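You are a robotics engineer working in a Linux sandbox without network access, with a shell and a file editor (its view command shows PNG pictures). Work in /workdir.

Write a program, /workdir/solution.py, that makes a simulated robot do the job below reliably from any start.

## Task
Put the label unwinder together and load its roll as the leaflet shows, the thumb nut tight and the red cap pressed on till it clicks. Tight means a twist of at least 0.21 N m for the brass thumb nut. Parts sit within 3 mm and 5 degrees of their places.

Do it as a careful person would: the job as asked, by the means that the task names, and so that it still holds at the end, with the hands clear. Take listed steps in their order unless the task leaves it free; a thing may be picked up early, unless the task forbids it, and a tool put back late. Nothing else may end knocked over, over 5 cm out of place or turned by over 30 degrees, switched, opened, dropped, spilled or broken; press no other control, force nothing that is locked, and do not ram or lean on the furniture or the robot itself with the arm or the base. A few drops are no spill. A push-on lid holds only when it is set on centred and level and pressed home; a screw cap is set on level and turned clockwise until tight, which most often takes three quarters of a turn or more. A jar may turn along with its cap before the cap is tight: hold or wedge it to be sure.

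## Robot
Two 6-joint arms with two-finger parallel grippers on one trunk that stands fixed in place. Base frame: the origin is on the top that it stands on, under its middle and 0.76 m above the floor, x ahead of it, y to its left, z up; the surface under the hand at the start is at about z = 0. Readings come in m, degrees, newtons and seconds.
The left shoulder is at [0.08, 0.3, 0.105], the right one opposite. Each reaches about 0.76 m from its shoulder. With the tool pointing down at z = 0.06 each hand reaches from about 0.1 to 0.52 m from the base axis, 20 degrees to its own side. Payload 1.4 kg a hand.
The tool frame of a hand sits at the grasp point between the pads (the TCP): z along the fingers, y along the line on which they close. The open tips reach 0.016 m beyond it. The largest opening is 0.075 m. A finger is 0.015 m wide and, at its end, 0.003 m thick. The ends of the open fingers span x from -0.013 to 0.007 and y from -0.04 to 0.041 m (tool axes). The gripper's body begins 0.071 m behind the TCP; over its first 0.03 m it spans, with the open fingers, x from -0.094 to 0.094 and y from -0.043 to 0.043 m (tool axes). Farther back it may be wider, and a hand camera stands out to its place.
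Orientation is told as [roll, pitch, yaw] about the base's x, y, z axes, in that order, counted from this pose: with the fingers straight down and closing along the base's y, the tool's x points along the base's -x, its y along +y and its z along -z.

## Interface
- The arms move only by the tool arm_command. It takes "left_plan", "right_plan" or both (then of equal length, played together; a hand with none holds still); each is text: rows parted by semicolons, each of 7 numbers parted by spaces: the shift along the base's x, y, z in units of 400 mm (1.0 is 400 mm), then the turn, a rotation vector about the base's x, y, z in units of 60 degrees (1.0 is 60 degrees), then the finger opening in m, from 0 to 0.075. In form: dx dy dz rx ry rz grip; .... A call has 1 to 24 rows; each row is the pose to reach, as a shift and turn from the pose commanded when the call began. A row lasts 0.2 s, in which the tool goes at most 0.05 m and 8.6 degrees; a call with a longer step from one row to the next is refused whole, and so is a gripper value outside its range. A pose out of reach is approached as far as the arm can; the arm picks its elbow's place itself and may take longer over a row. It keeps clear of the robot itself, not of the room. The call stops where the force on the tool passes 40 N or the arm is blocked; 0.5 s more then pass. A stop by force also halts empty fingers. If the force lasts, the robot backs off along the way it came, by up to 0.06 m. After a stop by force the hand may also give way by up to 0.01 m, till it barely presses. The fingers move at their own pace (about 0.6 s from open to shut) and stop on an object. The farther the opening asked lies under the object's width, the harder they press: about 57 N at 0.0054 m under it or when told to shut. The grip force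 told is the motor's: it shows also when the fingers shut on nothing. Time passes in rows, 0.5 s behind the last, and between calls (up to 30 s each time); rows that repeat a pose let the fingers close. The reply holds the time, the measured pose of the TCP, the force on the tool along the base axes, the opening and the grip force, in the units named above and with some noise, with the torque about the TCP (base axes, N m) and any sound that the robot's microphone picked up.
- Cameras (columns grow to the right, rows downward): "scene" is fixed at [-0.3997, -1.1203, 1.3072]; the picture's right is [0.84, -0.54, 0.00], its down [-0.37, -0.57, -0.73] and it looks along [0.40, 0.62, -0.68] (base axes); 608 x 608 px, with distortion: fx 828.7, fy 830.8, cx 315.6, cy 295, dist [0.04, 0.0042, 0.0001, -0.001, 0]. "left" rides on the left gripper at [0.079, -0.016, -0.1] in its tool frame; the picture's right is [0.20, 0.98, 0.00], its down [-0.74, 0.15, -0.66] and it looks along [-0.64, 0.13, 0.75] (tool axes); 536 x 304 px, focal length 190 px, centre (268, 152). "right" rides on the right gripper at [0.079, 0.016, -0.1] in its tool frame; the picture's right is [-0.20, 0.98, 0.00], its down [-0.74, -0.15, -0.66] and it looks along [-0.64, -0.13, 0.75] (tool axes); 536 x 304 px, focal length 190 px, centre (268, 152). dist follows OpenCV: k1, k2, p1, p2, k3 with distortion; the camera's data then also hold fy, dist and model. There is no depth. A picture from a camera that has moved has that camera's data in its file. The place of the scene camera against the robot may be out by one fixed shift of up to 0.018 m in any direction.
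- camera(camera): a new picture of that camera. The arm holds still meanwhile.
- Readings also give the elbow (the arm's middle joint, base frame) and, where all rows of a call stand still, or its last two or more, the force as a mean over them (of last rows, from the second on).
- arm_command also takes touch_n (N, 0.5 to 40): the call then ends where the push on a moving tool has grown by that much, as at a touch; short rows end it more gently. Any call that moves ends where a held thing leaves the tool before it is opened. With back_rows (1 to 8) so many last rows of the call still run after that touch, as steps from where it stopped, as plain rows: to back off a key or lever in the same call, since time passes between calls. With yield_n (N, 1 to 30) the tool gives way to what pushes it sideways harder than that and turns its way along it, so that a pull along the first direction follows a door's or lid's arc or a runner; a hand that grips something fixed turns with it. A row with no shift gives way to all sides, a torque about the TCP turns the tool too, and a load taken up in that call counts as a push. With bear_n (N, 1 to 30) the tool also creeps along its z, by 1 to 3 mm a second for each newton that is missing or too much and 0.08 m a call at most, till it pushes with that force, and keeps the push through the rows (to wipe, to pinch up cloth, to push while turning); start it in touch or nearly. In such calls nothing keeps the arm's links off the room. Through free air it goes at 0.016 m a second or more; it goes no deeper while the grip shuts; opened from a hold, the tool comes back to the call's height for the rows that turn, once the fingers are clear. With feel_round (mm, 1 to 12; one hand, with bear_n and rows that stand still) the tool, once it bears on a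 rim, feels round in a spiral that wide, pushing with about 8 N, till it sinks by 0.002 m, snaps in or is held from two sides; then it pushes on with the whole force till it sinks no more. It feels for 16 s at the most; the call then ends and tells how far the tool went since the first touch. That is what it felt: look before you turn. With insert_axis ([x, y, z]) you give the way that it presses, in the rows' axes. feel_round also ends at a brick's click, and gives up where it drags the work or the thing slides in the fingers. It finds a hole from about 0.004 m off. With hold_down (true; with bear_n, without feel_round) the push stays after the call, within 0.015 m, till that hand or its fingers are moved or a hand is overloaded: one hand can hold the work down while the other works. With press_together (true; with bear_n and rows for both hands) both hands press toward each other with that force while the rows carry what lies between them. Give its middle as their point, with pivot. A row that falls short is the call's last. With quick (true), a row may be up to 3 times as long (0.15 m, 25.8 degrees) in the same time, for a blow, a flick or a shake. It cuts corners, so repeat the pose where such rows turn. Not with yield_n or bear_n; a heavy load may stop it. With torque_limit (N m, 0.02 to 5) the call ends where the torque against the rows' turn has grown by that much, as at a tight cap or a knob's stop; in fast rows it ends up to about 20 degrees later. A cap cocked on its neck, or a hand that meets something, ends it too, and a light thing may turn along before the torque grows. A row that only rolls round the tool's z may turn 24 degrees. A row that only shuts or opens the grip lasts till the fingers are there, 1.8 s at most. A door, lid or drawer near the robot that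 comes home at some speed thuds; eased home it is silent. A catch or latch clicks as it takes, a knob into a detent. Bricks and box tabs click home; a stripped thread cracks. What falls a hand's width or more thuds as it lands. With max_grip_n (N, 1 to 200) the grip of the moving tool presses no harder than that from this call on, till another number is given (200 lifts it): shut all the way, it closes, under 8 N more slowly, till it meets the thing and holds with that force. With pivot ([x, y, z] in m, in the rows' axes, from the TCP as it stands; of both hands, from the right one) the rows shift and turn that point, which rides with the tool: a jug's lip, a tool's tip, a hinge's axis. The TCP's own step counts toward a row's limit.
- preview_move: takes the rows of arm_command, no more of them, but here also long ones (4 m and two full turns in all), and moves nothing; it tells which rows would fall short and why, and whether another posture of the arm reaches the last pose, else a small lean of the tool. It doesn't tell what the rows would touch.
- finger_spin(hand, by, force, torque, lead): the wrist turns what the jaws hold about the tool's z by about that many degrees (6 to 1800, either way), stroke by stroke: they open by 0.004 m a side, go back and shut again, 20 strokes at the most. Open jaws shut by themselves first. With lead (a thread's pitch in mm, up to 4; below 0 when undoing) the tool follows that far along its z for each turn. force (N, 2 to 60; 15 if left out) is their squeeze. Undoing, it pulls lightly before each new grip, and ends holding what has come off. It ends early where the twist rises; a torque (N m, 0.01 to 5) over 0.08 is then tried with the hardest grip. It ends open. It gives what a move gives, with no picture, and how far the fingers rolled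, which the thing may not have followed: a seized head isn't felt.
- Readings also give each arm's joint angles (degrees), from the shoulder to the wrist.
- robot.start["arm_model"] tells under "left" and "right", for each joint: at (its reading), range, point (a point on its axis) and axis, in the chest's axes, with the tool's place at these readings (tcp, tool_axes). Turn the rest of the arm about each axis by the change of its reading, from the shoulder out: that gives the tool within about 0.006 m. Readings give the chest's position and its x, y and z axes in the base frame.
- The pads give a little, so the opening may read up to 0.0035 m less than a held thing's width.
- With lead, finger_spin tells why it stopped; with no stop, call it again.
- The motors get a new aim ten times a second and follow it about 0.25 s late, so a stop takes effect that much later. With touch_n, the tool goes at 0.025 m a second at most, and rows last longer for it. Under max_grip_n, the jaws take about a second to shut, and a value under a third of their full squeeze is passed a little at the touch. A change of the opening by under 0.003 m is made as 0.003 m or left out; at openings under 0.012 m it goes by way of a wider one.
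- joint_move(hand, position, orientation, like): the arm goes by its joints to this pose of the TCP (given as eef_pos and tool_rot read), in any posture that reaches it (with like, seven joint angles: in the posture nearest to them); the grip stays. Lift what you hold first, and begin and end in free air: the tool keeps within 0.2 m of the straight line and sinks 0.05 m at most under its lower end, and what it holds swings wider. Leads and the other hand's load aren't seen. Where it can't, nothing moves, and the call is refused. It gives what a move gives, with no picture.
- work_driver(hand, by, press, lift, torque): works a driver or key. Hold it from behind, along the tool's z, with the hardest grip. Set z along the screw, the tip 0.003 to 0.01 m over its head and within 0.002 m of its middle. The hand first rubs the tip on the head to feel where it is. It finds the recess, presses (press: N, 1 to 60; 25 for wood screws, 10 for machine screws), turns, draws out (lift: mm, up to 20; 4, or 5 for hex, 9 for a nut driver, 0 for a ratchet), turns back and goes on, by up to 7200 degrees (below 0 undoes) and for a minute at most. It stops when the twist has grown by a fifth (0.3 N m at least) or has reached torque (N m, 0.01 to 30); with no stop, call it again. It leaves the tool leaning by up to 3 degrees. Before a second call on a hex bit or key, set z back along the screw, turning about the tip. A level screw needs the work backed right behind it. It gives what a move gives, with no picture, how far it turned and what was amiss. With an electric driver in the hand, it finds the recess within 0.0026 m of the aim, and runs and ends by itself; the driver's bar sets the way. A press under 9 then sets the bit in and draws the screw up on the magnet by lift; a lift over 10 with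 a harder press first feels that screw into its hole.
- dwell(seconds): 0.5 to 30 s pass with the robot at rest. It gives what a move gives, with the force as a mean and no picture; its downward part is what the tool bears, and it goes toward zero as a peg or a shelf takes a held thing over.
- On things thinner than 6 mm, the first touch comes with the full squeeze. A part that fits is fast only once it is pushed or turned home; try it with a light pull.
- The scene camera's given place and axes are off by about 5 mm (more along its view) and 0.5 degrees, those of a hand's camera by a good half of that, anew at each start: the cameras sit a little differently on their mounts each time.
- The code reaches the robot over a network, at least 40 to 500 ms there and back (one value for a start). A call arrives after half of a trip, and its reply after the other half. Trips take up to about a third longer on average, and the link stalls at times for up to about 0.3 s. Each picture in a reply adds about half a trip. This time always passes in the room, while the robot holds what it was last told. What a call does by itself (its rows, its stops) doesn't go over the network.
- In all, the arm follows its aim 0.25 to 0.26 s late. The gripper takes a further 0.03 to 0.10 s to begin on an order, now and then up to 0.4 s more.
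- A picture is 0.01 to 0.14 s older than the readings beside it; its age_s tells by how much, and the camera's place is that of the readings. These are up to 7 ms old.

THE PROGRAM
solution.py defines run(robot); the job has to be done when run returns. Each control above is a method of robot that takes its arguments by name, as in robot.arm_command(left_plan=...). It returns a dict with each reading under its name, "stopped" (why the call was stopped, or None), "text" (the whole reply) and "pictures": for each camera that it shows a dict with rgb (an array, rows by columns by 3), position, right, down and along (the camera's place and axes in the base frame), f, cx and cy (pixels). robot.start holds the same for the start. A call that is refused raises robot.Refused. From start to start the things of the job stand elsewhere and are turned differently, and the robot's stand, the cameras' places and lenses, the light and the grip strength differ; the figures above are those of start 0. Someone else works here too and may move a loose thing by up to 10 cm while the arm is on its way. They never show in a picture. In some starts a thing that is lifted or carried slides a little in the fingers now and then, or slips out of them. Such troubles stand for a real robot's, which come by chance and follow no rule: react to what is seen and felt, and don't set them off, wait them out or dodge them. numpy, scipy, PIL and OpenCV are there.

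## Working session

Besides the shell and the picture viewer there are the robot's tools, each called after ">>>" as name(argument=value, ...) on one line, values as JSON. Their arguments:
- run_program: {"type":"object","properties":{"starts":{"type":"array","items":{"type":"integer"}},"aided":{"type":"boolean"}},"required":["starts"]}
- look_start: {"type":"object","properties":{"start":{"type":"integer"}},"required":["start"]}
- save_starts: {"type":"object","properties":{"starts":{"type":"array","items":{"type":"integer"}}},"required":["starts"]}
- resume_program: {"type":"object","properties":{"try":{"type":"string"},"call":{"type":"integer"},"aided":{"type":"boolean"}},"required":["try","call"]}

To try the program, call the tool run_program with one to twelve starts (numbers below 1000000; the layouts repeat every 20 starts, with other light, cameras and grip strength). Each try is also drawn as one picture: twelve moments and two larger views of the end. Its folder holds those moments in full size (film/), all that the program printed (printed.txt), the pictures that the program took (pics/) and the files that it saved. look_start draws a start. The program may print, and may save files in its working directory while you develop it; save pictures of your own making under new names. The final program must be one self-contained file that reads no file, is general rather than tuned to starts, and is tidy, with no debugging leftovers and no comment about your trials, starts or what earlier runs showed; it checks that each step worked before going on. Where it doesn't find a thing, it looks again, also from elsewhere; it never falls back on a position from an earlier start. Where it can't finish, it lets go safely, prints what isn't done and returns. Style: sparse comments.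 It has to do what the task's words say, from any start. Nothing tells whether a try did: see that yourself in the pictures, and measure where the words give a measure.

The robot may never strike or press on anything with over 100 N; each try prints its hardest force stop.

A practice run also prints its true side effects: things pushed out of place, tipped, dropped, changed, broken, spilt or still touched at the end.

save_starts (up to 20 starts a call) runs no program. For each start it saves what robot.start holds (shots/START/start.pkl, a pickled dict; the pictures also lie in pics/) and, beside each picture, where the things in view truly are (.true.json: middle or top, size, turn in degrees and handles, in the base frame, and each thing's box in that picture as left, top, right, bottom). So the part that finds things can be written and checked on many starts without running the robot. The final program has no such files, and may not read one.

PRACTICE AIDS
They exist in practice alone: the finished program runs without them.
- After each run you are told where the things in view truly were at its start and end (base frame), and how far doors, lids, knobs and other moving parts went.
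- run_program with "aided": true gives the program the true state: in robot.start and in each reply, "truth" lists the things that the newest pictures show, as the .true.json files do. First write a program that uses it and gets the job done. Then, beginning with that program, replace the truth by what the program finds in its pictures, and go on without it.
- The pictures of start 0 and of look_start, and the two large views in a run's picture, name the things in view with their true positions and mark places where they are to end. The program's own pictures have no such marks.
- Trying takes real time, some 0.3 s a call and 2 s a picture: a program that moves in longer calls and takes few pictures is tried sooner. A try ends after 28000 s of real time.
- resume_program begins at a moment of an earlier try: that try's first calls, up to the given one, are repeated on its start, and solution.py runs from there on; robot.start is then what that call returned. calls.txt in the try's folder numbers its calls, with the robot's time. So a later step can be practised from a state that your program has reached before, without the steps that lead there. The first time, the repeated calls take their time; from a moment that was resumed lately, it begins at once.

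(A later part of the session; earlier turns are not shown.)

```bash
cd /workdir/dev && cat d_hand.py e_job.py
```

```text
def between(start, end, share):
    turn = rotvec(end[:3, :3] @ start[:3, :3].T)
    return frame(start[:3, 3] + share * (end[:3, 3] - start[:3, 3]), rot(share * turn) @ start[:3, :3])


def gap(start, end):
    """The distance and the angle between two poses."""
    return np.linalg.norm(end[:3, 3] - start[:3, 3]), np.linalg.norm(rotvec(end[:3, :3] @ start[:3, :3].T))


def raised(pose, height):
    return frame(UP * height) @ pose


class Hand:
    """One arm. Poses given to it are true poses; it works out the readings that go with them."""

    OPEN = 0.075
    TRAVEL_HEIGHT = 0.175

    def __init__(self, robot, belief, side):
        self.robot, self.belief, self.side = robot, belief, side
        self.chain, self.errors = Chain(robot.start, side), ArmErrors(belief, side)
        self.grip, self.held = self.OPEN, None
        self.note(robot.start)

    def reading(self, name):
        return np.array(self.reply[f"{self.side}_{name}"], float)

    def note(self, reply):
        self.reply = reply
        self.angles, self.opening = self.reading("joint angles")[JOINTS] * DEG, float(self.reading("opening"))
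        axes = Rotation.from_euler("xyz", self.reading("tool_rot"), degrees=True).as_matrix() @ tool_axes(0)
        self.posture = Posture(self.chain, self.angles, frame(self.reading("eef_pos"), axes))
        self.errors.moved_to(self.angles)
        return reply

    def shoot(self):
        shot = Shot(self.robot.camera(camera=self.side)["pictures"][self.side], self)
        self.posture = shot.posture
        return shot

    def pose(self, x=None):
        return self.errors.tool(self.posture, self.belief.mean if x is None else x)

    def reading_for(self, goal):
        read = goal @ inverse(self.pose()) @ self.posture.read
        distance, angle = gap(self.posture.read, read)
        if distance > 0.01 or angle > 2 * DEG:
            for _ in range(2):
                posture = Posture(self.chain, self.chain.solve(read, 0.0)[0], read)
                read = goal @ inverse(self.errors.tool(posture, self.belief.mean)) @ read
        return read

    def reaches(self, goal, margin=4 * DEG):
        return self.chain.solve(self.reading_for(goal), margin)[1]

    def command(self, reads, **options):
        now = self.posture.read
        rows = [np.r_[(read[:3, 3] - now[:3, 3]) / 0.4, rotvec(read[:3, :3] @ now[:3, :3].T) / (60 * DEG), self.grip]
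                for read in reads]
        plan = "; ".join(" ".join(f"{value:.5f}" for value in row) for row in rows)
        return self.note(self.robot.arm_command(**{f"{self.side}_plan": plan}, **options))

    def follow(self, goals, step=0.035, **options):
        """Goes through the poses in straight lines. Returns why it was stopped, or None."""
        corners = [self.reading_for(goal) for goal in goals]
        while corners:
            rows, last = [], self.posture.read
            while corners and len(rows) < 24:
                distance, angle = gap(last, corners[0])
                count = max(1, int(np.ceil(max(distance / step, angle / (8 * DEG)))))
                new = [between(last, corners[0], (i + 1) / count) for i in range(count)]
                if len(rows) + count <= 24:
                    last = corners.pop(0)
                rows = (rows + new)[:24]
            stopped = self.command(rows, **options)["stopped"]
            if stopped:
                return stopped
        return None

    def go(self, goal, tolerance=2 * MM, **options):
        for _ in range(3):
            stopped = self.follow([goal], **options)
            distance, angle = gap(self.pose(), goal)
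            if stopped or (distance < tolerance and angle < 0.7 * DEG):
                break
        return stopped

    def hold_still(self, rows=1, **options):
        return self.command([self.posture.read] * rows, **options)

    def set_grip(self, opening, **options):
        self.grip = float(np.clip(opening, 0, self.OPEN))
        return self.hold_still(2, **options)

    def polar_pose(self, radius, bearing, height, lean, swivel=0.0):
        return frame(self.chain.root + radius * heading(bearing) + height * UP, tool_axes(bearing + swivel, lean))

    def aloft(self, radius, bearing):
        radius = np.clip(radius, 0.17, 0.46)
        return self.polar_pose(radius, bearing, self.TRAVEL_HEIGHT, np.interp(radius, [0.2, 0.46], [9, 26]) * DEG)

    def route(self, goal):
        """Up, in towards the shoulder, round and out again."""
        start = self.pose()
        (radius, bearing), (end_radius, end_bearing) = (self.chain.polar(pose[:3, 3]) for pose in (start, goal))
        if min(start[2, 3], goal[2, 3]) > 0.14 and gap(start, goal)[0] < 0.12:
            return [goal]
        path = [self.aloft(radius, bearing)] if start[2, 3] < 0.16 else []
        turn = end_bearing - bearing
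        if abs(turn) > 20 * DEG:
            inner = min(max(radius, end_radius), 0.27)
            path += [self.aloft(inner, b) for b in np.linspace(bearing, end_bearing, int(abs(turn) / 0.4) + 2)]
        if goal[2, 3] < 0.14:
            path.append(self.aloft(end_radius, end_bearing))
        return path + [goal]

    def travel(self, goal):
        stopped = self.follow(self.route(goal))
        if stopped:
            raise Setback(f"the {self.side} arm was stopped on its way: {stopped}")
        distance, angle = gap(self.pose(), goal)
        if distance > 5 * MM or angle > 1.5 * DEG:
            self.follow([goal])


class Setback(Exception):
    """A step that did not work."""


GREY = [(-0.3, 0.3), (-0.35, 0.4)]
BLUE = [(-1.5, -0.05), (0.25, 1.5)]
ORANGE = [(0.25, 1.5), (-2, -0.15)]
BRASS = [(0, 0.55), (-2, -0.25)]
RED = [(0.45, 3), (-0.4, 0.4)]
GRIP_POINT = np.array([-1, 0, 8]) * MM
BODY = np.array([[x, y, -71] for x in np.linspace(-94, 94, 20) for y in np.linspace(-60, 60, 13)]) * MM
FINGER_SKIN = np.array([a + share * (b - a) for a in FINGER for b in FINGER for share in (0, 0.25, 0.5)])


def clearance(pose, opening, things):
    """The least distance of the hand at this pose from the things."""
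    finger = FINGER_SKIN + [0, opening / 2, 0]
    points, least = apply(pose, np.vstack([BODY, finger, finger * [1, -1, 1]])), np.inf
    for thing in things:
        local = apply(inverse(thing.pose()), points)
        for axis, radius, _, high in thing.solids:
            sideways = np.linalg.norm(local[:, :2] - axis, axis=1) - radius
            least = min(least, np.maximum(sideways, local[:, 2] - high).min())
    return least


def grasp_pose(part, position, yaw, lean):
    """The tool's pose when it holds the part upright with its underside at the position."""
    lowest = part.grip_bottom + 2.5 * MM + 8 * MM * np.cos(lean) + 6 * MM * np.sin(lean)
    axes = tool_axes(yaw, lean)
    return frame(position + max(lowest, part.height - 12 * MM) * UP - axes @ GRIP_POINT, axes)


class Scene:
    """What is known about the things, kept up to date from the hand cameras."""

    def __init__(self, belief):
        self.belief = belief
        self.base = Base(belief, "base")
        self.base.with_posts = False
        self.collar = Part(belief, "brake collar", [(16.7, 0, 12)], 4.1, GREY)
        self.blue = Part(belief, "blue hub flange", [(48, 0, 3), (12.1, 3, 24), (10.1, 24, 26)], 4.1, BLUE, 1, 3)
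        self.roll = Part(belief, "label roll", [(29.1, 0, 42)], 12.6, GREY)
        self.orange = Part(belief, "orange top flange", [(48, 0, 3), (15.7, 3, 16.5)], 4.1, ORANGE, 1, 3)
        self.nut = Part(belief, "thumb nut", [(14.1, 5, 16)], 3.9, BRASS, 0, 0.5)
        self.roller = Part(belief, "guide roller", [(10.9, 0, 50)], 3, GREY)
        self.cap = Part(belief, "red cap", [(8.9, 0, 13), (6.1, 13, 16)], 0, RED)
        self.parts = [self.collar, self.blue, self.roll, self.orange, self.nut, self.roller, self.cap]

    def known(self):
        return [thing for thing in [self.base] + self.parts if thing.anchor is not None]

    def mounted(self):
        return [part for part in self.parts if part.parent is self.base]

    def loose(self):
        return [part for part in self.parts if part.parent is None and part.anchor is not None]

    def blur(self, shot, thing):
        """How far the thing may lie from where it is expected in the picture, in pixels."""
        x, index = self.belief.mean, np.r_[shot.hand.errors.index, thing.variables()]
        probes = np.vstack([thing.outline(UP).arrays()[0][::15], np.zeros(3)])
        expected = shot.pixels(apply(shot.view(thing, x), probes))
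        inside = (np.abs(expected - shot.centre) < shot.centre).all(axis=1)
        values, vectors = np.linalg.eigh(self.belief.cov[np.ix_(index, index)])
        spread = np.zeros(len(probes))
        for value, vector in zip(values, vectors.T):
            nudged = x.copy()
            nudged[index] += vector * np.sqrt(max(value, 0)) / 10
            spread += np.sum((shot.pixels(apply(shot.view(thing, nudged), probes)) - expected) ** 2, axis=1) * 100
        return np.sqrt(np.median(spread[inside])) if inside.any() else 0.0

    def in_view(self, shot, thing, share, distance):
        x = self.belief.mean
        return (np.linalg.norm(shot.view(thing, x)[:3, 3]) < distance
                and Trace(shot, thing, self.known(), x, 1.5).share > share)

    def coloured_right(self, shot, part, x):
        points = apply(shot.view(part, x), face_ring(part))
        seen = shot.clear(points, x)
        return seen.sum() < 2 or part.looks_right(np.median(shot.sample(shot.pixels(points[None, seen]))[0], axis=0))

    def track(self, shot, thing, along=()):
        """Fits a thing where it is expected."""
        reach = np.clip(2.5 * self.blur(shot, thing), 2.5, 14)
        fit = Fit(self.belief, shot, [thing, *along], self.known(), reach)
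        good = fit.support[thing] > (0.85 if thing is self.base else 0.6) and fit.surprise < 5
        good = good and (thing is self.base or self.coloured_right(shot, thing, fit.x))
        debug('track', shot, thing, fit, good, reach)
        if good:
            fit.accept()
        return good

    def adopt(self, shot, thing, options, enough):
        """Takes the first of some (pose, shift, spin, reach) for a lost thing that the picture bears out."""
        saved = self.belief.mean.copy(), self.belief.cov.copy(), thing.parent, thing.anchor
        for pose, shift, spin, reach in options:
            thing.put(pose, shift, 0.0, spin)
            fit = Fit(self.belief, shot, [thing], self.known(), reach)
            debug('adopt', shot, thing, fit, enough(fit), reach)
            if enough(fit):
                fit.accept()
                return True
        self.belief.mean, self.belief.cov, thing.parent, thing.anchor = saved
        return False

    def detect_base(self, shot):
        base = self.base

        def enough(fit):
            pose = base.pose(fit.x)
            return fit.support[base] > 0.92 and fit.traces[base].share > 0.6 and pose[0, 3] < 0.45 and fit.surprise < 5

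        options = [(pose, [0.04, 0.04, 0], 10 * DEG, 12) for pose in plate_candidates(shot)]
        if not self.adopt(shot, base, options, enough):
            return False
        scores = [posts_show(shot, base.pose() @ frame(axes=rot(UP * turn))) for turn in (0, np.pi)]
        debug('posts', scores)
        if scores[1] > scores[0]:
            base.put(base.pose() @ frame(axes=rot(UP * np.pi)), [0.04, 0.04, 0], 0.0, 10 * DEG)
            Fit(self.belief, shot, [base], self.known(), 2).accept()
        return abs(scores[1] - scores[0]) > 0.12

    def detect_part(self, shot, part, near=None):
        others = [other for other in self.parts if other is not part and other.anchor is not None]
        options = []
        for score, place in part_candidates(shot, part, TRAY_FLOOR, near):
            taken = any(np.linalg.norm((other.pose()[:3, 3] - place)[:2]) < other.radius
                        for other in others if other.parent is not shot.hand)
            debug('cand', part.name, score, place, taken)
            if score > 0.42 and not taken:
                options.append((frame(place), [0.04, 0.04, 2.5 * MM], 0.0, 3))
        return self.adopt(shot, part, options, lambda fit: fit.support[part] > 0.68 and fit.surprise < 5)

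    def update(self, shot, wanted=()):
        """Tracks all that the picture shows and searches it for the wanted things. Returns those seen."""
        seen, base = set(), self.base
        if base.anchor is not None and self.in_view(shot, base, 0.2, 0.42) and self.track(shot, base):
            seen.add(base)
        elif base in wanted and self.detect_base(shot):
            seen.add(base)
        for part in self.loose():
            if self.in_view(shot, part, 0.4, 0.33) and self.track(shot, part):
                seen.add(part)
        for part in wanted:
            if part is not base and part not in seen and self.detect_part(shot, part):
                seen.add(part)
        return seen
```

```bash
cd /workdir/dev && cat f_run.py z_dev.py x2.py x4.py x5.py
```

```text
class Job:
    def __init__(self, robot):
        self.robot, self.belief = robot, Belief()
        self.right, self.left = (Hand(robot, self.belief, side) for side in ("right", "left"))
        self.scene = Scene(self.belief)

    def look(self, hand, *wanted):
        return self.scene.update(hand.shoot(), wanted)

    def park(self, hand):
        radius, bearing = hand.chain.polar(hand.pose()[:3, 3])
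        outward = -1 if hand is self.right else 1
        hand.travel(hand.aloft(0.18, np.clip(bearing * outward, 0, 30 * DEG) * outward))

    def search(self, hand, things, bearings):
        missing = list(things)
        for bearing in bearings:
            if missing:
                hand.travel(hand.aloft(0.18, bearing * DEG))
                seen = self.look(hand, *missing)
                missing = [thing for thing in missing if thing not in seen]
        return missing

    def study(self, hand, thing, height):
        """Looks at a thing from several sides, which calibrates the arm around it."""
        for back, swivel, lean in [(0.01, 0, 12), (0, 50, 8), (0, -50, 8), (0.09, 0, 27), (0.03, 0, 5)]:
            radius, bearing = hand.chain.polar(thing.pose()[:3, 3])
            for closer in np.arange(0, 0.3, 0.02):
                goal = hand.polar_pose(max(radius - back - closer, 0.13), bearing, height, lean * DEG, swivel * DEG)
                if hand.reaches(goal):
                    hand.travel(goal)
                    self.look(hand, thing)
                    break

    def best_yaw(self, hand, part, position, lean, rises):
        """The yaw at which the hand can hold the part there and at these heights above, or None."""
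        bearing = hand.chain.polar(position)[1]
        others = [thing for thing in self.scene.known() if thing is not part and thing.parent is not hand]
        near = [thing for thing in others if np.linalg.norm((thing.pose()[:3, 3] - position)[:2]) > 5 * MM]
        rated = []
        for swivel in np.array([0, 20, -20, 40, -40, 60, -60, 80, -80]) * DEG:
            pose = grasp_pose(part, position, bearing + swivel, lean)
            room = clearance(pose, self.wide(part), [thing for thing in near if thing is not self.scene.base])
            rated.append((min(room, 0.012) - abs(swivel) * 0.003, room, bearing + swivel, pose))
        for _, room, yaw, pose in sorted(rated, key=lambda option: -option[0]):
            if room > 3 * MM and all(hand.reaches(raised(pose, rise)) for rise in rises):
                return yaw
        return None

    @staticmethod
    def wide(part):
        return min(2 * part.grip_radius + 0.022, Hand.OPEN)

    def pick(self, hand, part, lean):
        scene = self.scene
        yaw = self.best_yaw(hand, part, part.pose()[:3, 3], lean, (0, 0.06))
        grasp = lambda: grasp_pose(part, part.pose()[:3, 3], yaw, lean)
        hand.grip = self.wide(part)
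        hand.travel(raised(grasp(), 0.06))
        if part not in self.look(hand, part):
            raise Setback(f"the {part.name} was not seen")
        hand.go(raised(grasp(), 0.025))
        self.look(hand, part)
        hand.go(grasp(), step=0.01)
        self.look(hand, part)
        debug('grasp', hand, part, grasp())
        hand.set_grip(0, max_grip_n=30)
        hand.hold_still(3)
        local = inverse(hand.pose()) @ part.pose()
        upright = unit(local[:3, 2] * [1, 0, 1])
        axes = np.c_[np.cross([0, 1, 0], upright), [0, 1, 0], upright]
        part.put(frame(local[:3, 3] * [1, 0, 1], axes), np.array([1.5, 0.7, 1.5]) * MM, 0.6 * DEG, parent=hand)
        hand.held = part
        scene.track(hand.shoot(), part)
        debug('held', hand, part)
        hand.go(raised(hand.pose(), 0.06), step=0.015)
        scene.track(hand.shoot(), part)
        debug('held', hand, part)

    def holding(self, hand, position, yaw):
        """The tool's pose that has the held part upright at the position."""
        return frame(position, rot(UP * yaw)) @ inverse(hand.held.local(self.belief.mean))

    def insert(self, hand, part, lean, peg, seat):
        scene, base = self.scene, self.scene.base
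        at = lambda height: apply(base.pose(), np.r_[peg[:2], height])
        yaw = self.best_yaw(hand, part, at(seat), lean, (0, peg[2] + 0.012 - seat))
        hand.travel(self.holding(hand, at(peg[2] + 0.02), yaw))
        for above in (0.008, 0.004, 0.003, None):
            shot = hand.shoot()
            scene.update(shot, [base])
            scene.track(shot, part)
            debug('aim', hand, part, at(peg[2]))
            if above:
                hand.follow([self.holding(hand, at(peg[2] + above), yaw)])
        return yaw, at

    def down(self, hand):
        return list((hand.posture.read @ inverse(hand.pose()))[:3, :3] @ -UP)

    def start(self):
        scene = self.scene
        for hand in (self.right, self.left):
            self.park(hand)
        self.search(self.right, [scene.base], (45, 70, 20, 0))
        self.study(self.right, scene.base, 0.15)
        self.search(self.right, [scene.collar, scene.roll, scene.nut, scene.roller, scene.cap], (0, -25, -50))


import pickle, time
np.set_printoptions(suppress=True, linewidth=200)
TRUE = {'base': 'unwinder base', 'label roll': 'blank label roll', 'thumb nut': 'brass thumb nut', 'red cap': 'red post cap'}
DEV = {'T': {}, 'n': 0, 'draw': True, 'log': [], 'k': 0}


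class Logged:
    def __init__(s, robot):
        s.r = robot; s.start = robot.start; s.Refused = robot.Refused; DEV['log'].append(('start', {}, robot.start)); s.note(robot.start)
    def note(s, o):
        for t in o.get('truth') or []: DEV['T'][t['name']] = t
    def __getattr__(s, name):
        if name.startswith('__') or name == 'r': raise AttributeError(name)
        def call(**k):
            o = getattr(s.r, name)(**k); DEV['n'] += 1; s.note(o)
            DEV['log'].append((name, k, o if name != 'camera' else {**o, 'pictures': {c: {a: b for a, b in p.items() if a != 'rgb'} for c, p in o['pictures'].items()}}))
            opts = {a: (np.round(b, 3).tolist() if not isinstance(b, (str, bool)) else b) for a, b in k.items() if not a.endswith('_plan')}
            if name != 'camera' and (o['stopped'] or opts or 'sound' in o['text'].lower()):
                h = k.get('hand') or ('left' if 'left_plan' in k else 'right')
                extra = [l for l in o['text'].split('\n') if l.strip() and not l.startswith(('left_', 'right_', 't:', 'chest', 'left joints', 'right joints', 'stopped in'))]
                print('#%d' % DEV['n'], name, opts, 't', o['t'], 'F', o[h + '_ft_force'], 'M', o[h + '_wrist_torque'], 'op', o[h + '_opening'], o[h + '_finger_force'], 'STOP', o['stopped'], extra)
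            return o
        return call
    def __getstate__(s): return {}


def mm(v): return (np.asarray(v) * 1e3).round(1)


def debug(kind, *a):
    n = '#%d' % DEV['n']
    if kind in ('track', 'adopt'):
        shot, thing, fit, good, reach = a; P = thing.pose(fit.x); t = DEV['T'].get(TRUE.get(thing.name, thing.name))
        print(n, kind, thing.name, 'OK' if good else 'FAIL', 'sup %.2f sh %.2f su %.1f re %.1f' % (fit.support[thing], fit.traces[thing].share, fit.surprise, reach), mm(P[:3, 3]), 'true', t and t['centre'])
        if DEV['draw'] and (not good or thing.parent is not None):
            k = 3; im = cv2.resize((255 * (shot.rgb[:, :, ::-1] / 255) ** .7).astype(np.uint8), None, fx=k, fy=k, interpolation=cv2.INTER_CUBIC)
            for th, tr in fit.traces.items():
                for p, e, st in zip(shot.pixels(apply(shot.view(th, fit.x), tr.points)), tr.misses(fit.x), tr.strength):
                    cv2.circle(im, tuple(int(v) for v in np.round((p * k - .5) * 16)), 12, (0, 255, 0) if abs(e) < .9 and st > 2 else (0, 0, 255), -1, cv2.LINE_AA, 4)
            cv2.imwrite('fit_%03d_%s.jpg' % (DEV['n'], thing.name.split()[-1]), im)
    elif kind == 'grasp':
        hand, part, goal = a; print(n, 'grasp miss (tool)', mm((inverse(goal) @ hand.pose())[:3, 3]), (rotvec((inverse(goal) @ hand.pose())[:3, :3]) / DEG).round(1), 'F', hand.reading('ft_force'))
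    elif kind == 'held':
        hand, part = a; x = hand.belief.mean; print(n, 'held', part.name, mm(part.local(x)[:3, 3]), 'dx', mm(x[part.index[:3]]), (x[part.index[3:]] / DEG).round(1), 'op', hand.opening, hand.reading('finger_force'), 'F', hand.reading('ft_force'))
    elif kind == 'aim':
        hand, part, top = a; P = part.pose(); print(n, 'aim', part.name, mm(P[:3, 3] - top), 'tilt', (P[:2, 2] / DEG).round(1), 'F', hand.reading('ft_force'), 'op', hand.opening)
    else:
        print(n, kind, *[v.round(3) if isinstance(v, np.ndarray) else round(v, 2) if isinstance(v, float) else v for v in a])


def flatten(o, memo=None):
    memo = {} if memo is None else memo
    if isinstance(o, Logged): return ('@robot',)
    if type(o).__name__ in OWN:
        if id(o) in memo: return ('@ref', id(o))
        memo[id(o)] = 1
        return ('@obj', id(o), type(o).__name__, {k: flatten(v, memo) for k, v in o.__dict__.items()})
    if isinstance(o, (list, set)): return ('@seq', type(o).__name__, [flatten(v, memo) for v in o])
    if isinstance(o, dict): return ('@dict', [(flatten(k, memo), flatten(v, memo)) for k, v in o.items()])
    return ('@val', o)


def unflatten(f, robot, memo):
    if f[0] == '@robot': return robot
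    if f[0] == '@ref': return memo[f[1]]
    if f[0] == '@obj':
        o = memo[f[1]] = object.__new__(globals()[f[2]])
        for k, v in f[3].items(): o.__dict__[k] = unflatten(v, robot, memo)
        return o
    if f[0] == '@seq': return {'list': list, 'set': set}[f[1]](unflatten(v, robot, memo) for v in f[2])
    if f[0] == '@dict': return {unflatten(k, robot, memo): unflatten(v, robot, memo) for k, v in f[1]}
    return f[1]


OWN = {'Job', 'Hand', 'Scene', 'Belief', 'Chain', 'ArmErrors', 'Posture', 'Part', 'Base', 'Thing'}


def checkpoint(job, name):
    print('CHECKPOINT', name, DEV['n']); pickle.dump((DEV['n'], flatten(job)), open('state_%s.pkl' % name, 'wb'))


def restore(robot, path):
    DEV['n'], f = pickle.load(open(path, 'rb')); job = unflatten(f, robot, {})
    for old, new in zip(job.scene.parts, Scene(Belief()).parts):
        old.__dict__.update({k: v for k, v in new.__dict__.items() if k not in ('belief', 'index', 'parent', 'anchor')})
    return job


def run(robot):
    try: experiment(Logged(robot))
    finally: pickle.dump(DEV['log'], open('log.pkl', 'wb')); print('cpu', time.process_time())


def lower(job, hand, part, at, seat):
    sc = job.scene
    height = lambda: part.pose()[2, 3]
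    feel = {}
    for _ in range(5):
        before = height()
        hand.hold_still(2, bear_n=4, insert_axis=job.down(hand), **feel)
        shot = hand.shoot(); sc.update(shot); sc.track(shot, part); debug('aim', hand, part, at(seat))
        if height() < seat + (0.012 if part is sc.collar else 0.003): break
        feel = {} if before - height() > 0.07 else {'feel_round': 4}


def mount(job, hand, part, lean, peg, seat):
    sc = job.scene
    job.pick(hand, part, lean)
    yaw, at = job.insert(hand, part, lean, peg, seat); checkpoint(job, part.name.split()[-1] + '_aimed')
    lower(job, hand, part, at, seat)
    hand.set_grip(job.wide(part)); hand.hold_still(2); hand.held = None
    part.put(frame(np.r_[peg[:2], seat]), [.4 * MM, .4 * MM, 3 * MM], parent=sc.base)
    shot = hand.shoot(); sc.update(shot); sc.track(shot, part)
    hand.follow([raised(hand.pose(), 0.135 - hand.pose()[2, 3])])
    shot = hand.shoot(); sc.update(shot); sc.track(shot, part)
    print('seat', part.name, mm(part.local(job.belief.mean)[:3, 3] - np.r_[peg[:2], 0]))


def experiment(robot):
    job = Job(robot); sc = job.scene; R, L = job.right, job.left
    job.start()
    mount(job, R, sc.collar, 5 * DEG, SPINDLE, PLATE_TOP); job.park(R)
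    job.search(L, [sc.blue, sc.orange], (0, -30, 25, -55)); job.study(L, sc.blue, .11); job.study(L, sc.base, .15)
    mount(job, L, sc.blue, 10 * DEG, SPINDLE, .026); job.park(L)
    mount(job, R, sc.roll, 10 * DEG, SPINDLE, .029); job.park(R)
    mount(job, L, sc.orange, 10 * DEG, SPINDLE, .071); job.park(L)
    checkpoint(job, 'stack')
    mount(job, R, sc.roller, 5 * DEG, POST, .026)
    checkpoint(job, 'roller')
    job.pick(R, sc.cap, 0 * DEG)
    job.insert(R, sc.cap, 0 * DEG, POST, .08); checkpoint(job, 'cap_aimed')


def experiment(robot):
    job = restore(robot, '/workdir/runs/010_start1/state_stroke11.pkl'); sc = job.scene; R, L = job.right, job.left
    nut = sc.nut; lean = 5 * DEG; R.held = None
    nut.put(frame(np.r_[SPINDLE[:2], .093]), [.3 * MM, .3 * MM, 3 * MM], parent=sc.base)
    def see():
        shot = R.shoot(); sc.update(shot); job.belief.loosen(nut.index[2:3], [.5 * MM]); sc.track(shot, nut); t = DEV['T']['brass thumb nut']
        print('   z', mm(nut.pose()[2, 3]), 'tcp', mm(R.pose()[:3, 3]), (R.angles / DEG).round(0), t['foot_top_z'], t['yaw'], 'base', DEV['T']['unwinder base']['yaw'], 'orange', DEV['T']['orange top flange']['yaw'], 'M', R.reading('wrist_torque'))
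    bearing = R.chain.polar(nut.pose()[:3, 3])[1]
    at = lambda sw, dz=0: grasp_pose(nut, nut.pose()[:3, 3] + dz * UP, bearing + sw * DEG, lean)
    sw = 60
    for k in range(14):
        R.set_grip(.042)
        R.follow([at(s) for s in np.linspace(sw, 90, int(abs(90 - sw) / 15) + 2)[1:]]); see()
        R.go(at(90), 1 * MM)
        checkpoint(job, 'stroke%d' % k)
        R.set_grip(0, max_grip_n=25)
        stopped = R.follow([at(s, (s - 90) / 360 * 1.2 * MM) for s in np.linspace(90, -90, 25)[1:]], torque_limit=.15); see()
        sw = -90
        if stopped: break
    sw = wrap(np.arctan2(-R.pose()[0, 1], R.pose()[1, 1]) - bearing) / DEG
    checkpoint(job, 'snug')
    for k in range(8):
        R.follow([about(nut.pose()[:3, 3], -3 * DEG * UP) @ R.pose()]); R.note(robot.dwell(seconds=1)); see()


def experiment(robot):
    job = restore(robot, '/workdir/runs/008_start1/state_roller.pkl'); sc = job.scene; R, L = job.right, job.left
    cap = sc.cap; cap.put(cap.anchor, [.005, .005, .002])
    job.pick(R, cap, 5 * DEG)
    yaw, at = job.insert(R, cap, 5 * DEG, POST, .077); checkpoint(job, 'cap_aimed')
    def see():
        shot = R.shoot(); sc.update(shot); sc.track(shot, cap); debug('aim', R, cap, at(0)); t = DEV['T']['red post cap']
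        print('   tcp', mm(R.pose()[:3, 3]), (R.angles / DEG).round(0), t['centre'], t['foot_top_z'], t['tilt'], 'roller', DEV['T']['guide roller']['centre'])
    R.follow([job.holding(R, at(.07), yaw)], step=.003, touch_n=7); see()
    checkpoint(job, 'cap_touch')
    for f in (6, 12, 18, 24, 30):
        r = R.hold_still(8, bear_n=f, insert_axis=job.down(R)); see()
    print(r['text'][-600:], r.keys())
    R.set_grip(.04); R.follow([raised(R.pose(), .04)]); see()
```

View /workdir/start0/pics/000_scene.png

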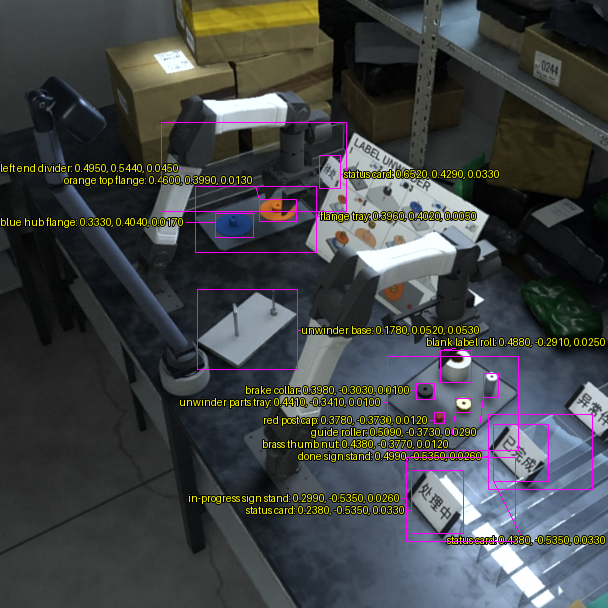

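```bash
cd /workdir && ls runs shots && ls runs/008_start1 | head -30 && head -150 runs/008_start1/printed.txt | cut -c1-260
```

```text
runs:
002_start10
003_start1
004_start1
005_start0
005_start17
005_start18
005_start6
005_start8
006_start13
007_start1
008_start1
009_start1
010_start1
011_start1
012_start1

shots:
0
1
10
11
12
13
14
15
16
17
18
19
2
3
4
5
6
7
8
9
calls.txt
film
film.png
fit_018_nut.jpg
fit_025_collar.jpg
fit_028_collar.jpg
fit_030_collar.jpg
fit_032_collar.jpg
fit_034_collar.jpg
fit_036_collar.jpg
fit_038_collar.jpg
fit_040_collar.jpg
fit_042_collar.jpg
fit_045_collar.jpg
fit_047_collar.jpg
fit_050_base.jpg
fit_079_flange.jpg
fit_082_flange.jpg
fit_084_flange.jpg
fit_086_flange.jpg
fit_088_flange.jpg
fit_090_flange.jpg
fit_092_flange.jpg
fit_094_flange.jpg
fit_097_flange.jpg
fit_099_flange.jpg
fit_109_roll.jpg
fit_112_roll.jpg
fit_114_roll.jpg
fit_116_roll.jpg
#4 adopt base OK sup 0.97 sh 0.80 su 0.9 re 12.0 [208.9  -7.    0. ] true [0.215, -0.009, 0.053]
#4 posts [np.float32(0.028140068), np.float32(0.28899053)]
#6 track base OK sup 1.00 sh 0.67 su 2.6 re 10.6 [210.3  -6.9   0. ] true [0.215, -0.009, 0.053]
#8 track base OK sup 0.99 sh 0.72 su 1.3 re 5.3 [210.4  -6.2   0. ] true [0.215, -0.009, 0.053]
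#10 track base OK sup 1.00 sh 0.71 su 3.1 re 3.1 [210.9  -7.9   0. ] true [0.215, -0.009, 0.053]
#12 track base OK sup 1.00 sh 0.87 su 0.8 re 3.0 [210.5  -8.    0. ] true [0.215, -0.009, 0.053]
#14 track base OK sup 1.00 sh 0.80 su 3.3 re 2.5 [209.5  -7.4   0. ] true [0.215, -0.009, 0.053]
#16 track base OK sup 1.00 sh 0.22 su 1.2 re 5.9 [209.2  -7.    0. ] true [0.215, -0.009, 0.053]
#16 cand brake collar 0.66 [ 0.282 -0.289  0.004] False
#16 cand brake collar 0.61 [ 0.401 -0.27   0.004] False
#16 cand brake collar 0.51 [ 0.446 -0.367  0.004] False
#16 adopt brake collar OK sup 0.93 sh 1.00 su 0.5 re 3.0 [ 281.9 -287.8    5. ] true [0.288, -0.288, 0.01]
#16 cand label roll 0.88 [ 0.373 -0.272  0.004] False
#16 cand label roll 0.31 [ 0.231 -0.508  0.004] False
#16 cand label roll 0.26 [ 0.307 -0.354  0.004] False
#16 adopt label roll OK sup 0.94 sh 1.00 su 1.7 re 3.0 [ 370.4 -272.     5.7] true [0.376, -0.272, 0.025]
#16 cand thumb nut 0.79 [ 0.326 -0.362  0.004] False
#16 cand thumb nut 0.56 [ 0.395 -0.273  0.004] True
#16 cand thumb nut 0.16 [ 0.527 -0.011  0.004] False
#16 adopt thumb nut OK sup 0.77 sh 1.00 su 1.6 re 3.0 [ 328.5 -362.     0. ] true [0.33, -0.36, 0.012]
#16 cand guide roller 0.73 [ 0.398 -0.354  0.004] False
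#16 cand guide roller 0.26 [ 0.215 -0.507  0.004] False
#16 cand guide roller 0.26 [ 0.382 -0.352  0.004] False
#16 adopt guide roller OK sup 0.96 sh 1.00 su 0.2 re 3.0 [ 397.  -354.5    3.9] true [0.401, -0.354, 0.029]
#16 cand red cap 0.77 [ 0.264 -0.358  0.004] False
#16 cand red cap 0.28 [ 0.255 -0.354  0.004] False
#16 cand red cap 0.24 [ 0.512 -0.09   0.004] False
#16 adopt red cap OK sup 0.78 sh 1.00 su 1.0 re 3.0 [ 265.  -359.7    1.6] true [0.27, -0.359, 0.012]
#18 track brake collar OK sup 0.98 sh 1.00 su 1.5 re 2.5 [ 280.4 -287.9    7.3] true [0.288, -0.288, 0.01]
#18 track label roll OK sup 0.92 sh 0.75 su 1.5 re 2.5 [ 369.6 -271.9    6.6] true [0.376, -0.272, 0.025]
#18 track thumb nut FAIL sup 0.55 sh 0.75 su 3.0 re 2.5 [ 324.4 -360.6    5.1] true [0.33, -0.36, 0.012]
#18 track red cap OK sup 0.75 sh 1.00 su 1.0 re 2.5 [ 264.8 -359.5    1.9] true [0.27, -0.359, 0.012]
#20 track brake collar OK sup 0.92 sh 1.00 su 3.2 re 2.5 [ 280.8 -287.4    7.2] true [0.288, -0.288, 0.01]
#20 track label roll OK sup 0.94 sh 0.75 su 1.0 re 2.5 [ 369.9 -271.4    6.7] true [0.376, -0.272, 0.025]
#20 track thumb nut OK sup 0.64 sh 0.43 su 2.8 re 2.5 [ 325.3 -360.3    4.7] true [0.33, -0.36, 0.012]
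#20 track red cap OK sup 0.75 sh 1.00 su 1.6 re 2.5 [ 265.4 -359.8    1.6] true [0.27, -0.359, 0.012]
#22 track brake collar OK sup 0.81 sh 1.00 su 1.0 re 2.5 [ 281.1 -287.7    7. ] true [0.288, -0.288, 0.01]
#22 track red cap OK sup 0.72 sh 1.00 su 1.5 re 2.5 [ 265.4 -359.6    2.1] true [0.27, -0.359, 0.012]
#22 grasp miss (tool) [ 0.7 -0.2  0.9] [-0.   0.4  0. ] F [-2.3 -0.7 -0.3]
#23 arm_command {'max_grip_n': 30} t 33.8 F [-0.4, -0.8, 0.0] M [-0.05, -0.01, 0.04] op 0.0325 25.4 STOP None ["right joints allow a turn about the tool's z of: [130.0, -120.0]"]
#25 track brake collar OK sup 0.87 sh 0.97 su 1.8 re 6.7 [ 282.5 -288.7    5.5] true [0.288, -0.289, 0.01]
#25 held brake collar [-1.9 -0.8 18.8] dx [ 0.9 -0.8 -0.7] [-0.2  0.4  0. ] op 0.0325 25.8 F [ 0.2 -0.6  0.1]
#28 track brake collar OK sup 0.92 sh 0.96 su 0.9 re 2.5 [ 282.7 -288.6   65.7] true [0.288, -0.288, 0.07]
#28 held brake collar [-2.2 -0.9 19.1] dx [ 1.3 -0.9 -1. ] [-0.3  0.5  0. ] op 0.0325 26.5 F [ 0.3 -0.8 -0.2]
#30 track base OK sup 1.00 sh 0.55 su 1.4 re 2.5 [210.   -6.3   0. ] true [0.215, -0.009, 0.053]
#30 track brake collar OK sup 0.63 sh 0.95 su 1.9 re 2.5 [241.6  12.9 130.1] true [0.247, 0.01, 0.136]
#30 aim brake collar [ 3.1 -1.2 23.1] tilt [-0.4 -0.8] F [-1.  -3.6 -2.4] op 0.032
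#32 track base OK sup 1.00 sh 0.49 su 1.2 re 2.5 [210.   -6.2   0. ] true [0.215, -0.009, 0.053]
#32 track brake collar OK sup 0.70 sh 0.95 su 2.3 re 2.5 [237.5  15.2 116.7] true [0.243, 0.013, 0.122]
#32 aim brake collar [-1.1  1.1  9.7] tilt [0.4 0.1] F [0.  0.6 1. ] op 0.032
#34 track base OK sup 1.00 sh 0.49 su 1.9 re 2.5 [210.1  -6.2   0. ] true [0.215, -0.009, 0.053]
#34 track brake collar OK sup 0.64 sh 0.95 su 2.1 re 2.5 [237.3  14.  108.1] true [0.243, 0.012, 0.113]
#34 aim brake collar [-1.3 -0.1  1.1] tilt [0.4 0.7] F [3.4 3.9 1.4] op 0.032
#36 track base OK sup 1.00 sh 0.48 su 1.4 re 2.5 [210.2  -6.2   0. ] true [0.215, -0.009, 0.053]
#36 track brake collar OK sup 0.67 sh 0.95 su 1.5 re 2.5 [238.5  15.  109.3] true [0.244, 0.012, 0.115]
#36 aim brake collar [-0.2  1.   2.3] tilt [0.2 0.3] F [0.8 1.2 0.3] op 0.032
CHECKPOINT collar_aimed 36
#37 arm_command {'bear_n': 4, 'insert_axis': [0.001, 0.04, -0.999]} t 48.5 F [0.3, 1.2, 0.5] M [-0.02, 0.01, 0.02] op 0.032 26.1 STOP None ["right joints allow a turn about the tool's z of: [120.0, -120.0]"]
#38 track base OK sup 1.00 sh 0.48 su 1.5 re 2.5 [210.2  -6.2   0. ] true [0.215, -0.009, 0.053]
#38 track brake collar OK sup 0.74 sh 0.95 su 1.2 re 2.5 [238.3  14.3 104.3] true [0.244, 0.012, 0.11]
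#38 aim brake collar [-0.5  0.2 90.3] tilt [0.3 0.7] F [0.3 1.2 0.5] op 0.032
#39 arm_command {'bear_n': 4, 'insert_axis': [0.001, 0.04, -0.999], 'feel_round': 4} t 61.6 F [-0.6, -0.4, -0.3] M [-0.03, 0.02, -0.01] op 0.032 26.4 STOP None ["right joints allow a turn about the tool's z of: [120.0, -120.0]"]
#40 track base OK sup 0.99 sh 0.47 su 2.0 re 2.5 [210.2  -6.4   0. ] true [0.215, -0.009, 0.053]
#40 track brake collar OK sup 0.82 sh 0.74 su 0.8 re 2.5 [238.4  13.8  29.3] true [0.244, 0.011, 0.035]
#40 aim brake collar [-0.3 -0.1 15.3] tilt [-0.   0.1] F [-0.6 -0.4 -0.3] op 0.032
#41 arm_command {'bear_n': 4, 'insert_axis': [0.002, 0.041, -0.999]} t 63.2 F [0.2, -0.9, 0.9] M [0.01, -0.02, 0.0] op 0.032 25.7 STOP None ["right joints allow a turn about the tool's z of: [120.0, -120.0]"]
#42 track base OK sup 0.97 sh 0.46 su 1.3 re 2.5 [210.1  -6.4   0. ] true [0.215, -0.009, 0.053]
#42 track brake collar OK sup 0.86 sh 0.73 su 0.6 re 2.5 [238.4  13.9  24.2] true [0.244, 0.011, 0.03]
#42 aim brake collar [-0.3  0.1 10.2] tilt [0.  0.3] F [ 0.2 -0.9  0.9] op 0.032
#45 track base OK sup 0.97 sh 0.48 su 1.1 re 2.5 [210.1  -6.5   0. ] true [0.215, -0.009, 0.053]
#45 track brake collar OK sup 0.82 sh 0.79 su 1.2 re 6.8 [238.2  13.7  14.7] true [0.244, 0.011, 0.02]
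#47 track base OK sup 1.00 sh 0.58 su 1.2 re 2.5 [210.1  -6.6   0. ] true [0.215, -0.009, 0.053]
#47 track brake collar OK sup 0.95 sh 0.79 su 0.4 re 2.5 [238.1  13.5  14.9] true [0.244, 0.011, 0.02]
seat brake collar [ 0.5 -0.2 14.9]
#50 track base FAIL sup 0.49 sh 0.31 su 1.4 re 14.0 [206.5  -3.7   0. ] true [0.215, -0.009, 0.053]
#50 cand blue hub flange 0.74 [0.315 0.354 0.004] False
#50 cand blue hub flange 0.09 [0.285 0.316 0.004] False
#50 cand blue hub flange 0.06 [0.28  0.401 0.004] False
#50 adopt blue hub flange OK sup 0.89 sh 1.00 su 1.0 re 3.0 [307.9 358.9   4.5] true [0.31, 0.357, 0.017]
#50 cand orange top flange 0.75 [0.436 0.376 0.004] False
#50 cand orange top flange 0.06 [0.458 0.419 0.004] False
#50 adopt orange top flange OK sup 0.96 sh 1.00 su 1.0 re 3.0 [434.4 374.4   4. ] true [0.437, 0.369, 0.013]
#52 track blue hub flange OK sup 0.87 sh 1.00 su 1.8 re 8.7 [304.8 361.3   4.7] true [0.31, 0.357, 0.017]
#52 track orange top flange OK sup 0.97 sh 0.91 su 0.7 re 2.5 [432.1 377.6   4.3] true [0.437, 0.369, 0.013]
#54 track blue hub flange OK sup 0.85 sh 1.00 su 1.7 re 5.6 [302.6 360.4   4.7] true [0.31, 0.357, 0.017]
#54 track orange top flange OK sup 0.91 sh 0.89 su 0.8 re 2.5 [429.8 375.8   4.5] true [0.437, 0.369, 0.013]
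#56 track blue hub flange OK sup 0.90 sh 1.00 su 1.5 re 3.2 [302.4 359.8   4.5] true [0.31, 0.357, 0.017]
#56 track orange top flange OK sup 0.99 sh 0.64 su 1.2 re 2.5 [430.1 375.5   4.6] true [0.437, 0.369, 0.013]
#58 track blue hub flange OK sup 0.90 sh 1.00 su 1.7 re 3.1 [300.8 360.1   4.8] true [0.31, 0.357, 0.017]
#60 track blue hub flange OK sup 0.88 sh 1.00 su 2.3 re 2.5 [301.1 360.7   4.8] true [0.31, 0.357, 0.017]
#60 track orange top flange OK sup 0.97 sh 0.91 su 0.6 re 2.5 [428.2 375.1   4.9] true [0.437, 0.369, 0.013]
#62 track base OK sup 0.99 sh 0.86 su 2.0 re 14.0 [208.1  -7.4   0. ] true [0.215, -0.009, 0.053]
#64 track base OK sup 0.99 sh 0.71 su 3.1 re 2.5 [208.3  -7.1   0. ] true [0.215, -0.009, 0.053]
#66 track base OK sup 1.00 sh 0.73 su 1.5 re 2.5 [208.  -7.   0.] true [0.215, -0.009, 0.053]
#68 track base OK sup 1.00 sh 0.96 su 3.2 re 2.5 [208.3  -6.6   0. ] true [0.215, -0.009, 0.053]
#70 track base OK sup 1.00 sh 0.93 su 2.3 re 2.5 [208.1  -6.7   0. ] true [0.215, -0.009, 0.053]
#72 track blue hub flange OK sup 0.86 sh 1.00 su 1.0 re 2.5 [300.7 359.6   5.5] true [0.31, 0.357, 0.017]
#72 track orange top flange OK sup 0.99 sh 0.65 su 1.1 re 2.5 [427.9 372.6   5.8] true [0.437, 0.369, 0.013]
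#74 track blue hub flange OK sup 0.84 sh 0.95 su 2.9 re 2.5 [300.4 359.8   5.2] true [0.31, 0.357, 0.017]
#74 track orange top flange OK sup 0.87 sh 0.60 su 0.5 re 2.5 [427.5 372.9   5.4] true [0.437, 0.369, 0.013]
#76 track blue hub flange OK sup 0.82 sh 0.92 su 0.6 re 2.5 [300.4 359.8   5.2] true [0.31, 0.357, 0.017]
#76 track orange top flange OK sup 0.97 sh 0.57 su 0.8 re 2.5 [427.6 372.9   5.4] true [0.437, 0.369, 0.013]
#76 grasp miss (tool) [-0.4  0.6 -0.9] [-0.2 -0.   0.1] F [0.3 0.2 0.9]
#77 arm_command {'max_grip_n': 30} t 116.8 F [0.5, 1.0, 0.7] M [0.0, 0.01, -0.02] op 0.0234 26.3 STOP None ["left joints allow a turn about the tool's z of: [120.0, -120.0]"]
#79 track blue hub flange OK sup 0.79 sh 0.88 su 0.7 re 6.7 [300.  359.4   5.3] true [0.31, 0.356, 0.017]
#79 held blue hub flange [ 1.7 -0.4 21.5] dx [-0.4 -0.4 -0. ] [-0.1  0.1  0. ] op 0.0234 25.8 F [0.  0.3 0.5]
#82 track blue hub flange OK sup 0.80 sh 0.88 su 1.4 re 2.5 [299.5 358.9  65. ] true [0.309, 0.357, 0.077]
#82 held blue hub flange [ 1.7 -0.3 21.5] dx [-0.5 -0.3  0. ] [-0.1  0.2  0. ] op 0.0231 27.9 F [ 0.4 -0.3  0. ]
#84 track base OK sup 1.00 sh 0.37 su 1.4 re 2.5 [208.4  -6.7   0. ] true [0.215, -0.009, 0.053]
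#84 track blue hub flange OK sup 0.80 sh 0.88 su 2.9 re 2.5 [239.8  15.5 129.1] true [0.248, 0.012, 0.14]
#84 aim blue hub flange [ 2.9  1.8 22.1] tilt [-0.4  0.5] F [-2.1  3.9 -1.3] op 0.0229
#86 track base OK sup 1.00 sh 0.40 su 1.6 re 2.5 [208.4  -6.7   0. ] true [0.215, -0.009, 0.053]
#86 track blue hub flange OK sup 0.82 sh 0.88 su 1.9 re 2.5 [236.8  13.3 117.2] true [0.244, 0.01, 0.129]
#86 aim blue hub flange [-0.  -0.4 10.2] tilt [-0.1  0.1] F [-0.9  1.5 -1.3] op 0.0229
#88 track base OK sup 1.00 sh 0.43 su 1.3 re 2.5 [208.4  -6.7   0. ] true [0.215, -0.009, 0.053]
#88 track blue hub flange OK sup 0.81 sh 0.88 su 1.3 re 2.5 [236.2  13.6 110.6] true [0.244, 0.01, 0.122]
#88 aim blue hub flange [-0.6 -0.1  3.6] tilt [ 0.2 -0.2] F [ 0.7  1.3 -0.3] op 0.0229
#90 track base OK sup 1.00 sh 0.43 su 2.3 re 2.5 [208.3  -6.6   0. ] true [0.215, -0.009, 0.053]
#90 track blue hub flange OK sup 0.80 sh 0.88 su 1.1 re 2.5 [236.4  13.5 110. ] true [0.244, 0.01, 0.122]
#90 aim blue hub flange [-0.3 -0.2  3. ] tilt [ 0.1 -0.2] F [ 1.2 -0.8  0.9] op 0.0229
CHECKPOINT flange_aimed 90
#91 arm_command {'bear_n': 4, 'insert_axis': [-0.011, -0.061, -0.998]} t 132.2 F [0.1, 0.1, 0.9] M [-0.01, 0.0, -0.02] op 0.0229 26.0 STOP None ["left joints allow a turn about the tool's z of: [120.0, -120.0]"]
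#92 track base OK sup 1.00 sh 0.44 su 1.3 re 2.5 [208.3  -6.6   0. ] true [0.215, -0.009, 0.053]
#92 track blue hub flange OK sup 0.80 sh 0.88 su 1.0 re 2.5 [236.4  13.3 105.5] true [0.244, 0.01, 0.117]
#92 aim blue hub flange [-0.3 -0.5 79.5] tilt [ 0.2 -0.2] F [0.1 0.1 0.9] op 0.0229
#93 arm_command {'bear_n': 4, 'insert_axis': [-0.011, -0.061, -0.998], 'feel_round': 4} t 145.4 F [0.2, 0.7, 2.5] M [-0.01, 0.01, -0.01] op 0.0229 26.1 STOP None ["left joints allow a turn about the tool's z of: [120.0, -120.0]"]
#94 track base OK sup 1.00 sh 0.81 su 2.8 re 2.5 [208.   -6.7   0. ] true [0.215, -0.009, 0.053]
#94 track blue hub flange OK sup 0.84 sh 0.75 su 0.8 re 2.5 [236.1  13.7  27.1] true [0.244, 0.01, 0.039]
#94 aim blue hub flange [-0.4  0.   1.1] tilt [ 0.5 -1. ] F [0.2 0.7 2.5] op 0.0229
#97 track base OK sup 0.99 sh 0.71 su 1.7 re 2.5 [208.   -6.7   0. ] true [0.215, -0.009, 0.053]
#97 track blue hub flange OK sup 0.82 sh 0.79 su 1.7 re 7.7 [236.   13.2  26.4] true [0.244, 0.01, 0.039]
#99 track base OK sup 0.98 sh 0.64 su 1.1 re 2.5 [207.9  -6.7   0. ] true [0.215, -0.009, 0.053]
#99 track blue hub flange OK sup 0.91 sh 0.88 su 0.3 re 2.5 [236.   13.2  26.5] true [0.244, 0.01, 0.039]
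seat blue hub flange [ 0.6  0.2 26.5]
#102 track label roll OK sup 0.90 sh 1.00 su 1.1 re 2.8 [ 369.1 -271.3    6.3] true [0.376, -0.272, 0.025]
#102 track thumb nut OK sup 0.72 sh 1.00 su 1.8 re 2.5 [ 324. -360.    5.] true [0.33, -0.36, 0.012]
#102 track guide roller OK sup 0.95 sh 1.00 su 1.5 re 2.5 [ 394.6 -353.5    5.1] true [0.401, -0.354, 0.029]
#104 track label roll OK sup 0.84 sh 1.00 su 0.7 re 2.5 [ 369.4 -271.5    6. ] true [0.376, -0.272, 0.025]
#104 track thumb nut OK sup 0.75 sh 1.00 su 1.0 re 2.5 [ 323.9 -360.     5. ] true [0.33, -0.36, 0.012]
#104 track guide roller OK sup 0.85 sh 0.85 su 1.0 re 2.5 [ 394.6 -353.4    5.2] true [0.401, -0.354, 0.029]
#106 track label roll OK sup 0.81 sh 1.00 su 1.3 re 2.5 [ 369.4 -271.5    5.7] true [0.376, -0.272, 0.025]
#106 track thumb nut OK sup 0.74 sh 1.00 su 1.2 re 2.5 [ 323.7 -359.8    5. ] true [0.33, -0.36, 0.012]
#106 track guide roller OK sup 0.79 sh 0.54 su 0.8 re 2.5 [ 394.5 -353.4    5. ] true [0.401, -0.354, 0.029]
#106 grasp miss (tool) [ 0.4  0.3 -0.6] [-0.   0.3 -0.1] F [ 1.1 -0.3  0.2]
#107 arm_command {'max_grip_n': 30} t 162.8 F [-0.3, 0.0, 0.9] M [0.0, -0.05, -0.02] op 0.0569 27.1 STOP None ["right joints allow a turn about the tool's z of: [120.0, -120.0]"]
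#109 track label roll OK sup 0.86 sh 0.97 su 1.3 re 6.9 [ 369.7 -272.4    6.2] true [0.377, -0.273, 0.025]
#109 held label roll [ 2.9 -0.6 36.8] dx [ 0.4 -0.6  0.3] [ 0.3 -0.4  0. ] op 0.0569 27.5 F [-0.1  0.1 -0.3]
#112 track label roll OK sup 0.86 sh 0.97 su 0.7 re 2.5 [ 369.9 -272.9   66.3] true [0.377, -0.273, 0.085]
#112 held label roll [ 2.9 -0.6 36.7] dx [ 0.4 -0.6  0.3] [ 0.2 -0.4  0. ] op 0.0569 27.2 F [-2.7 -0.3 -2.1]
#114 track base OK sup 1.00 sh 0.38 su 1.6 re 2.5 [208.   -6.7   0. ] true [0.215, -0.009, 0.053]
```

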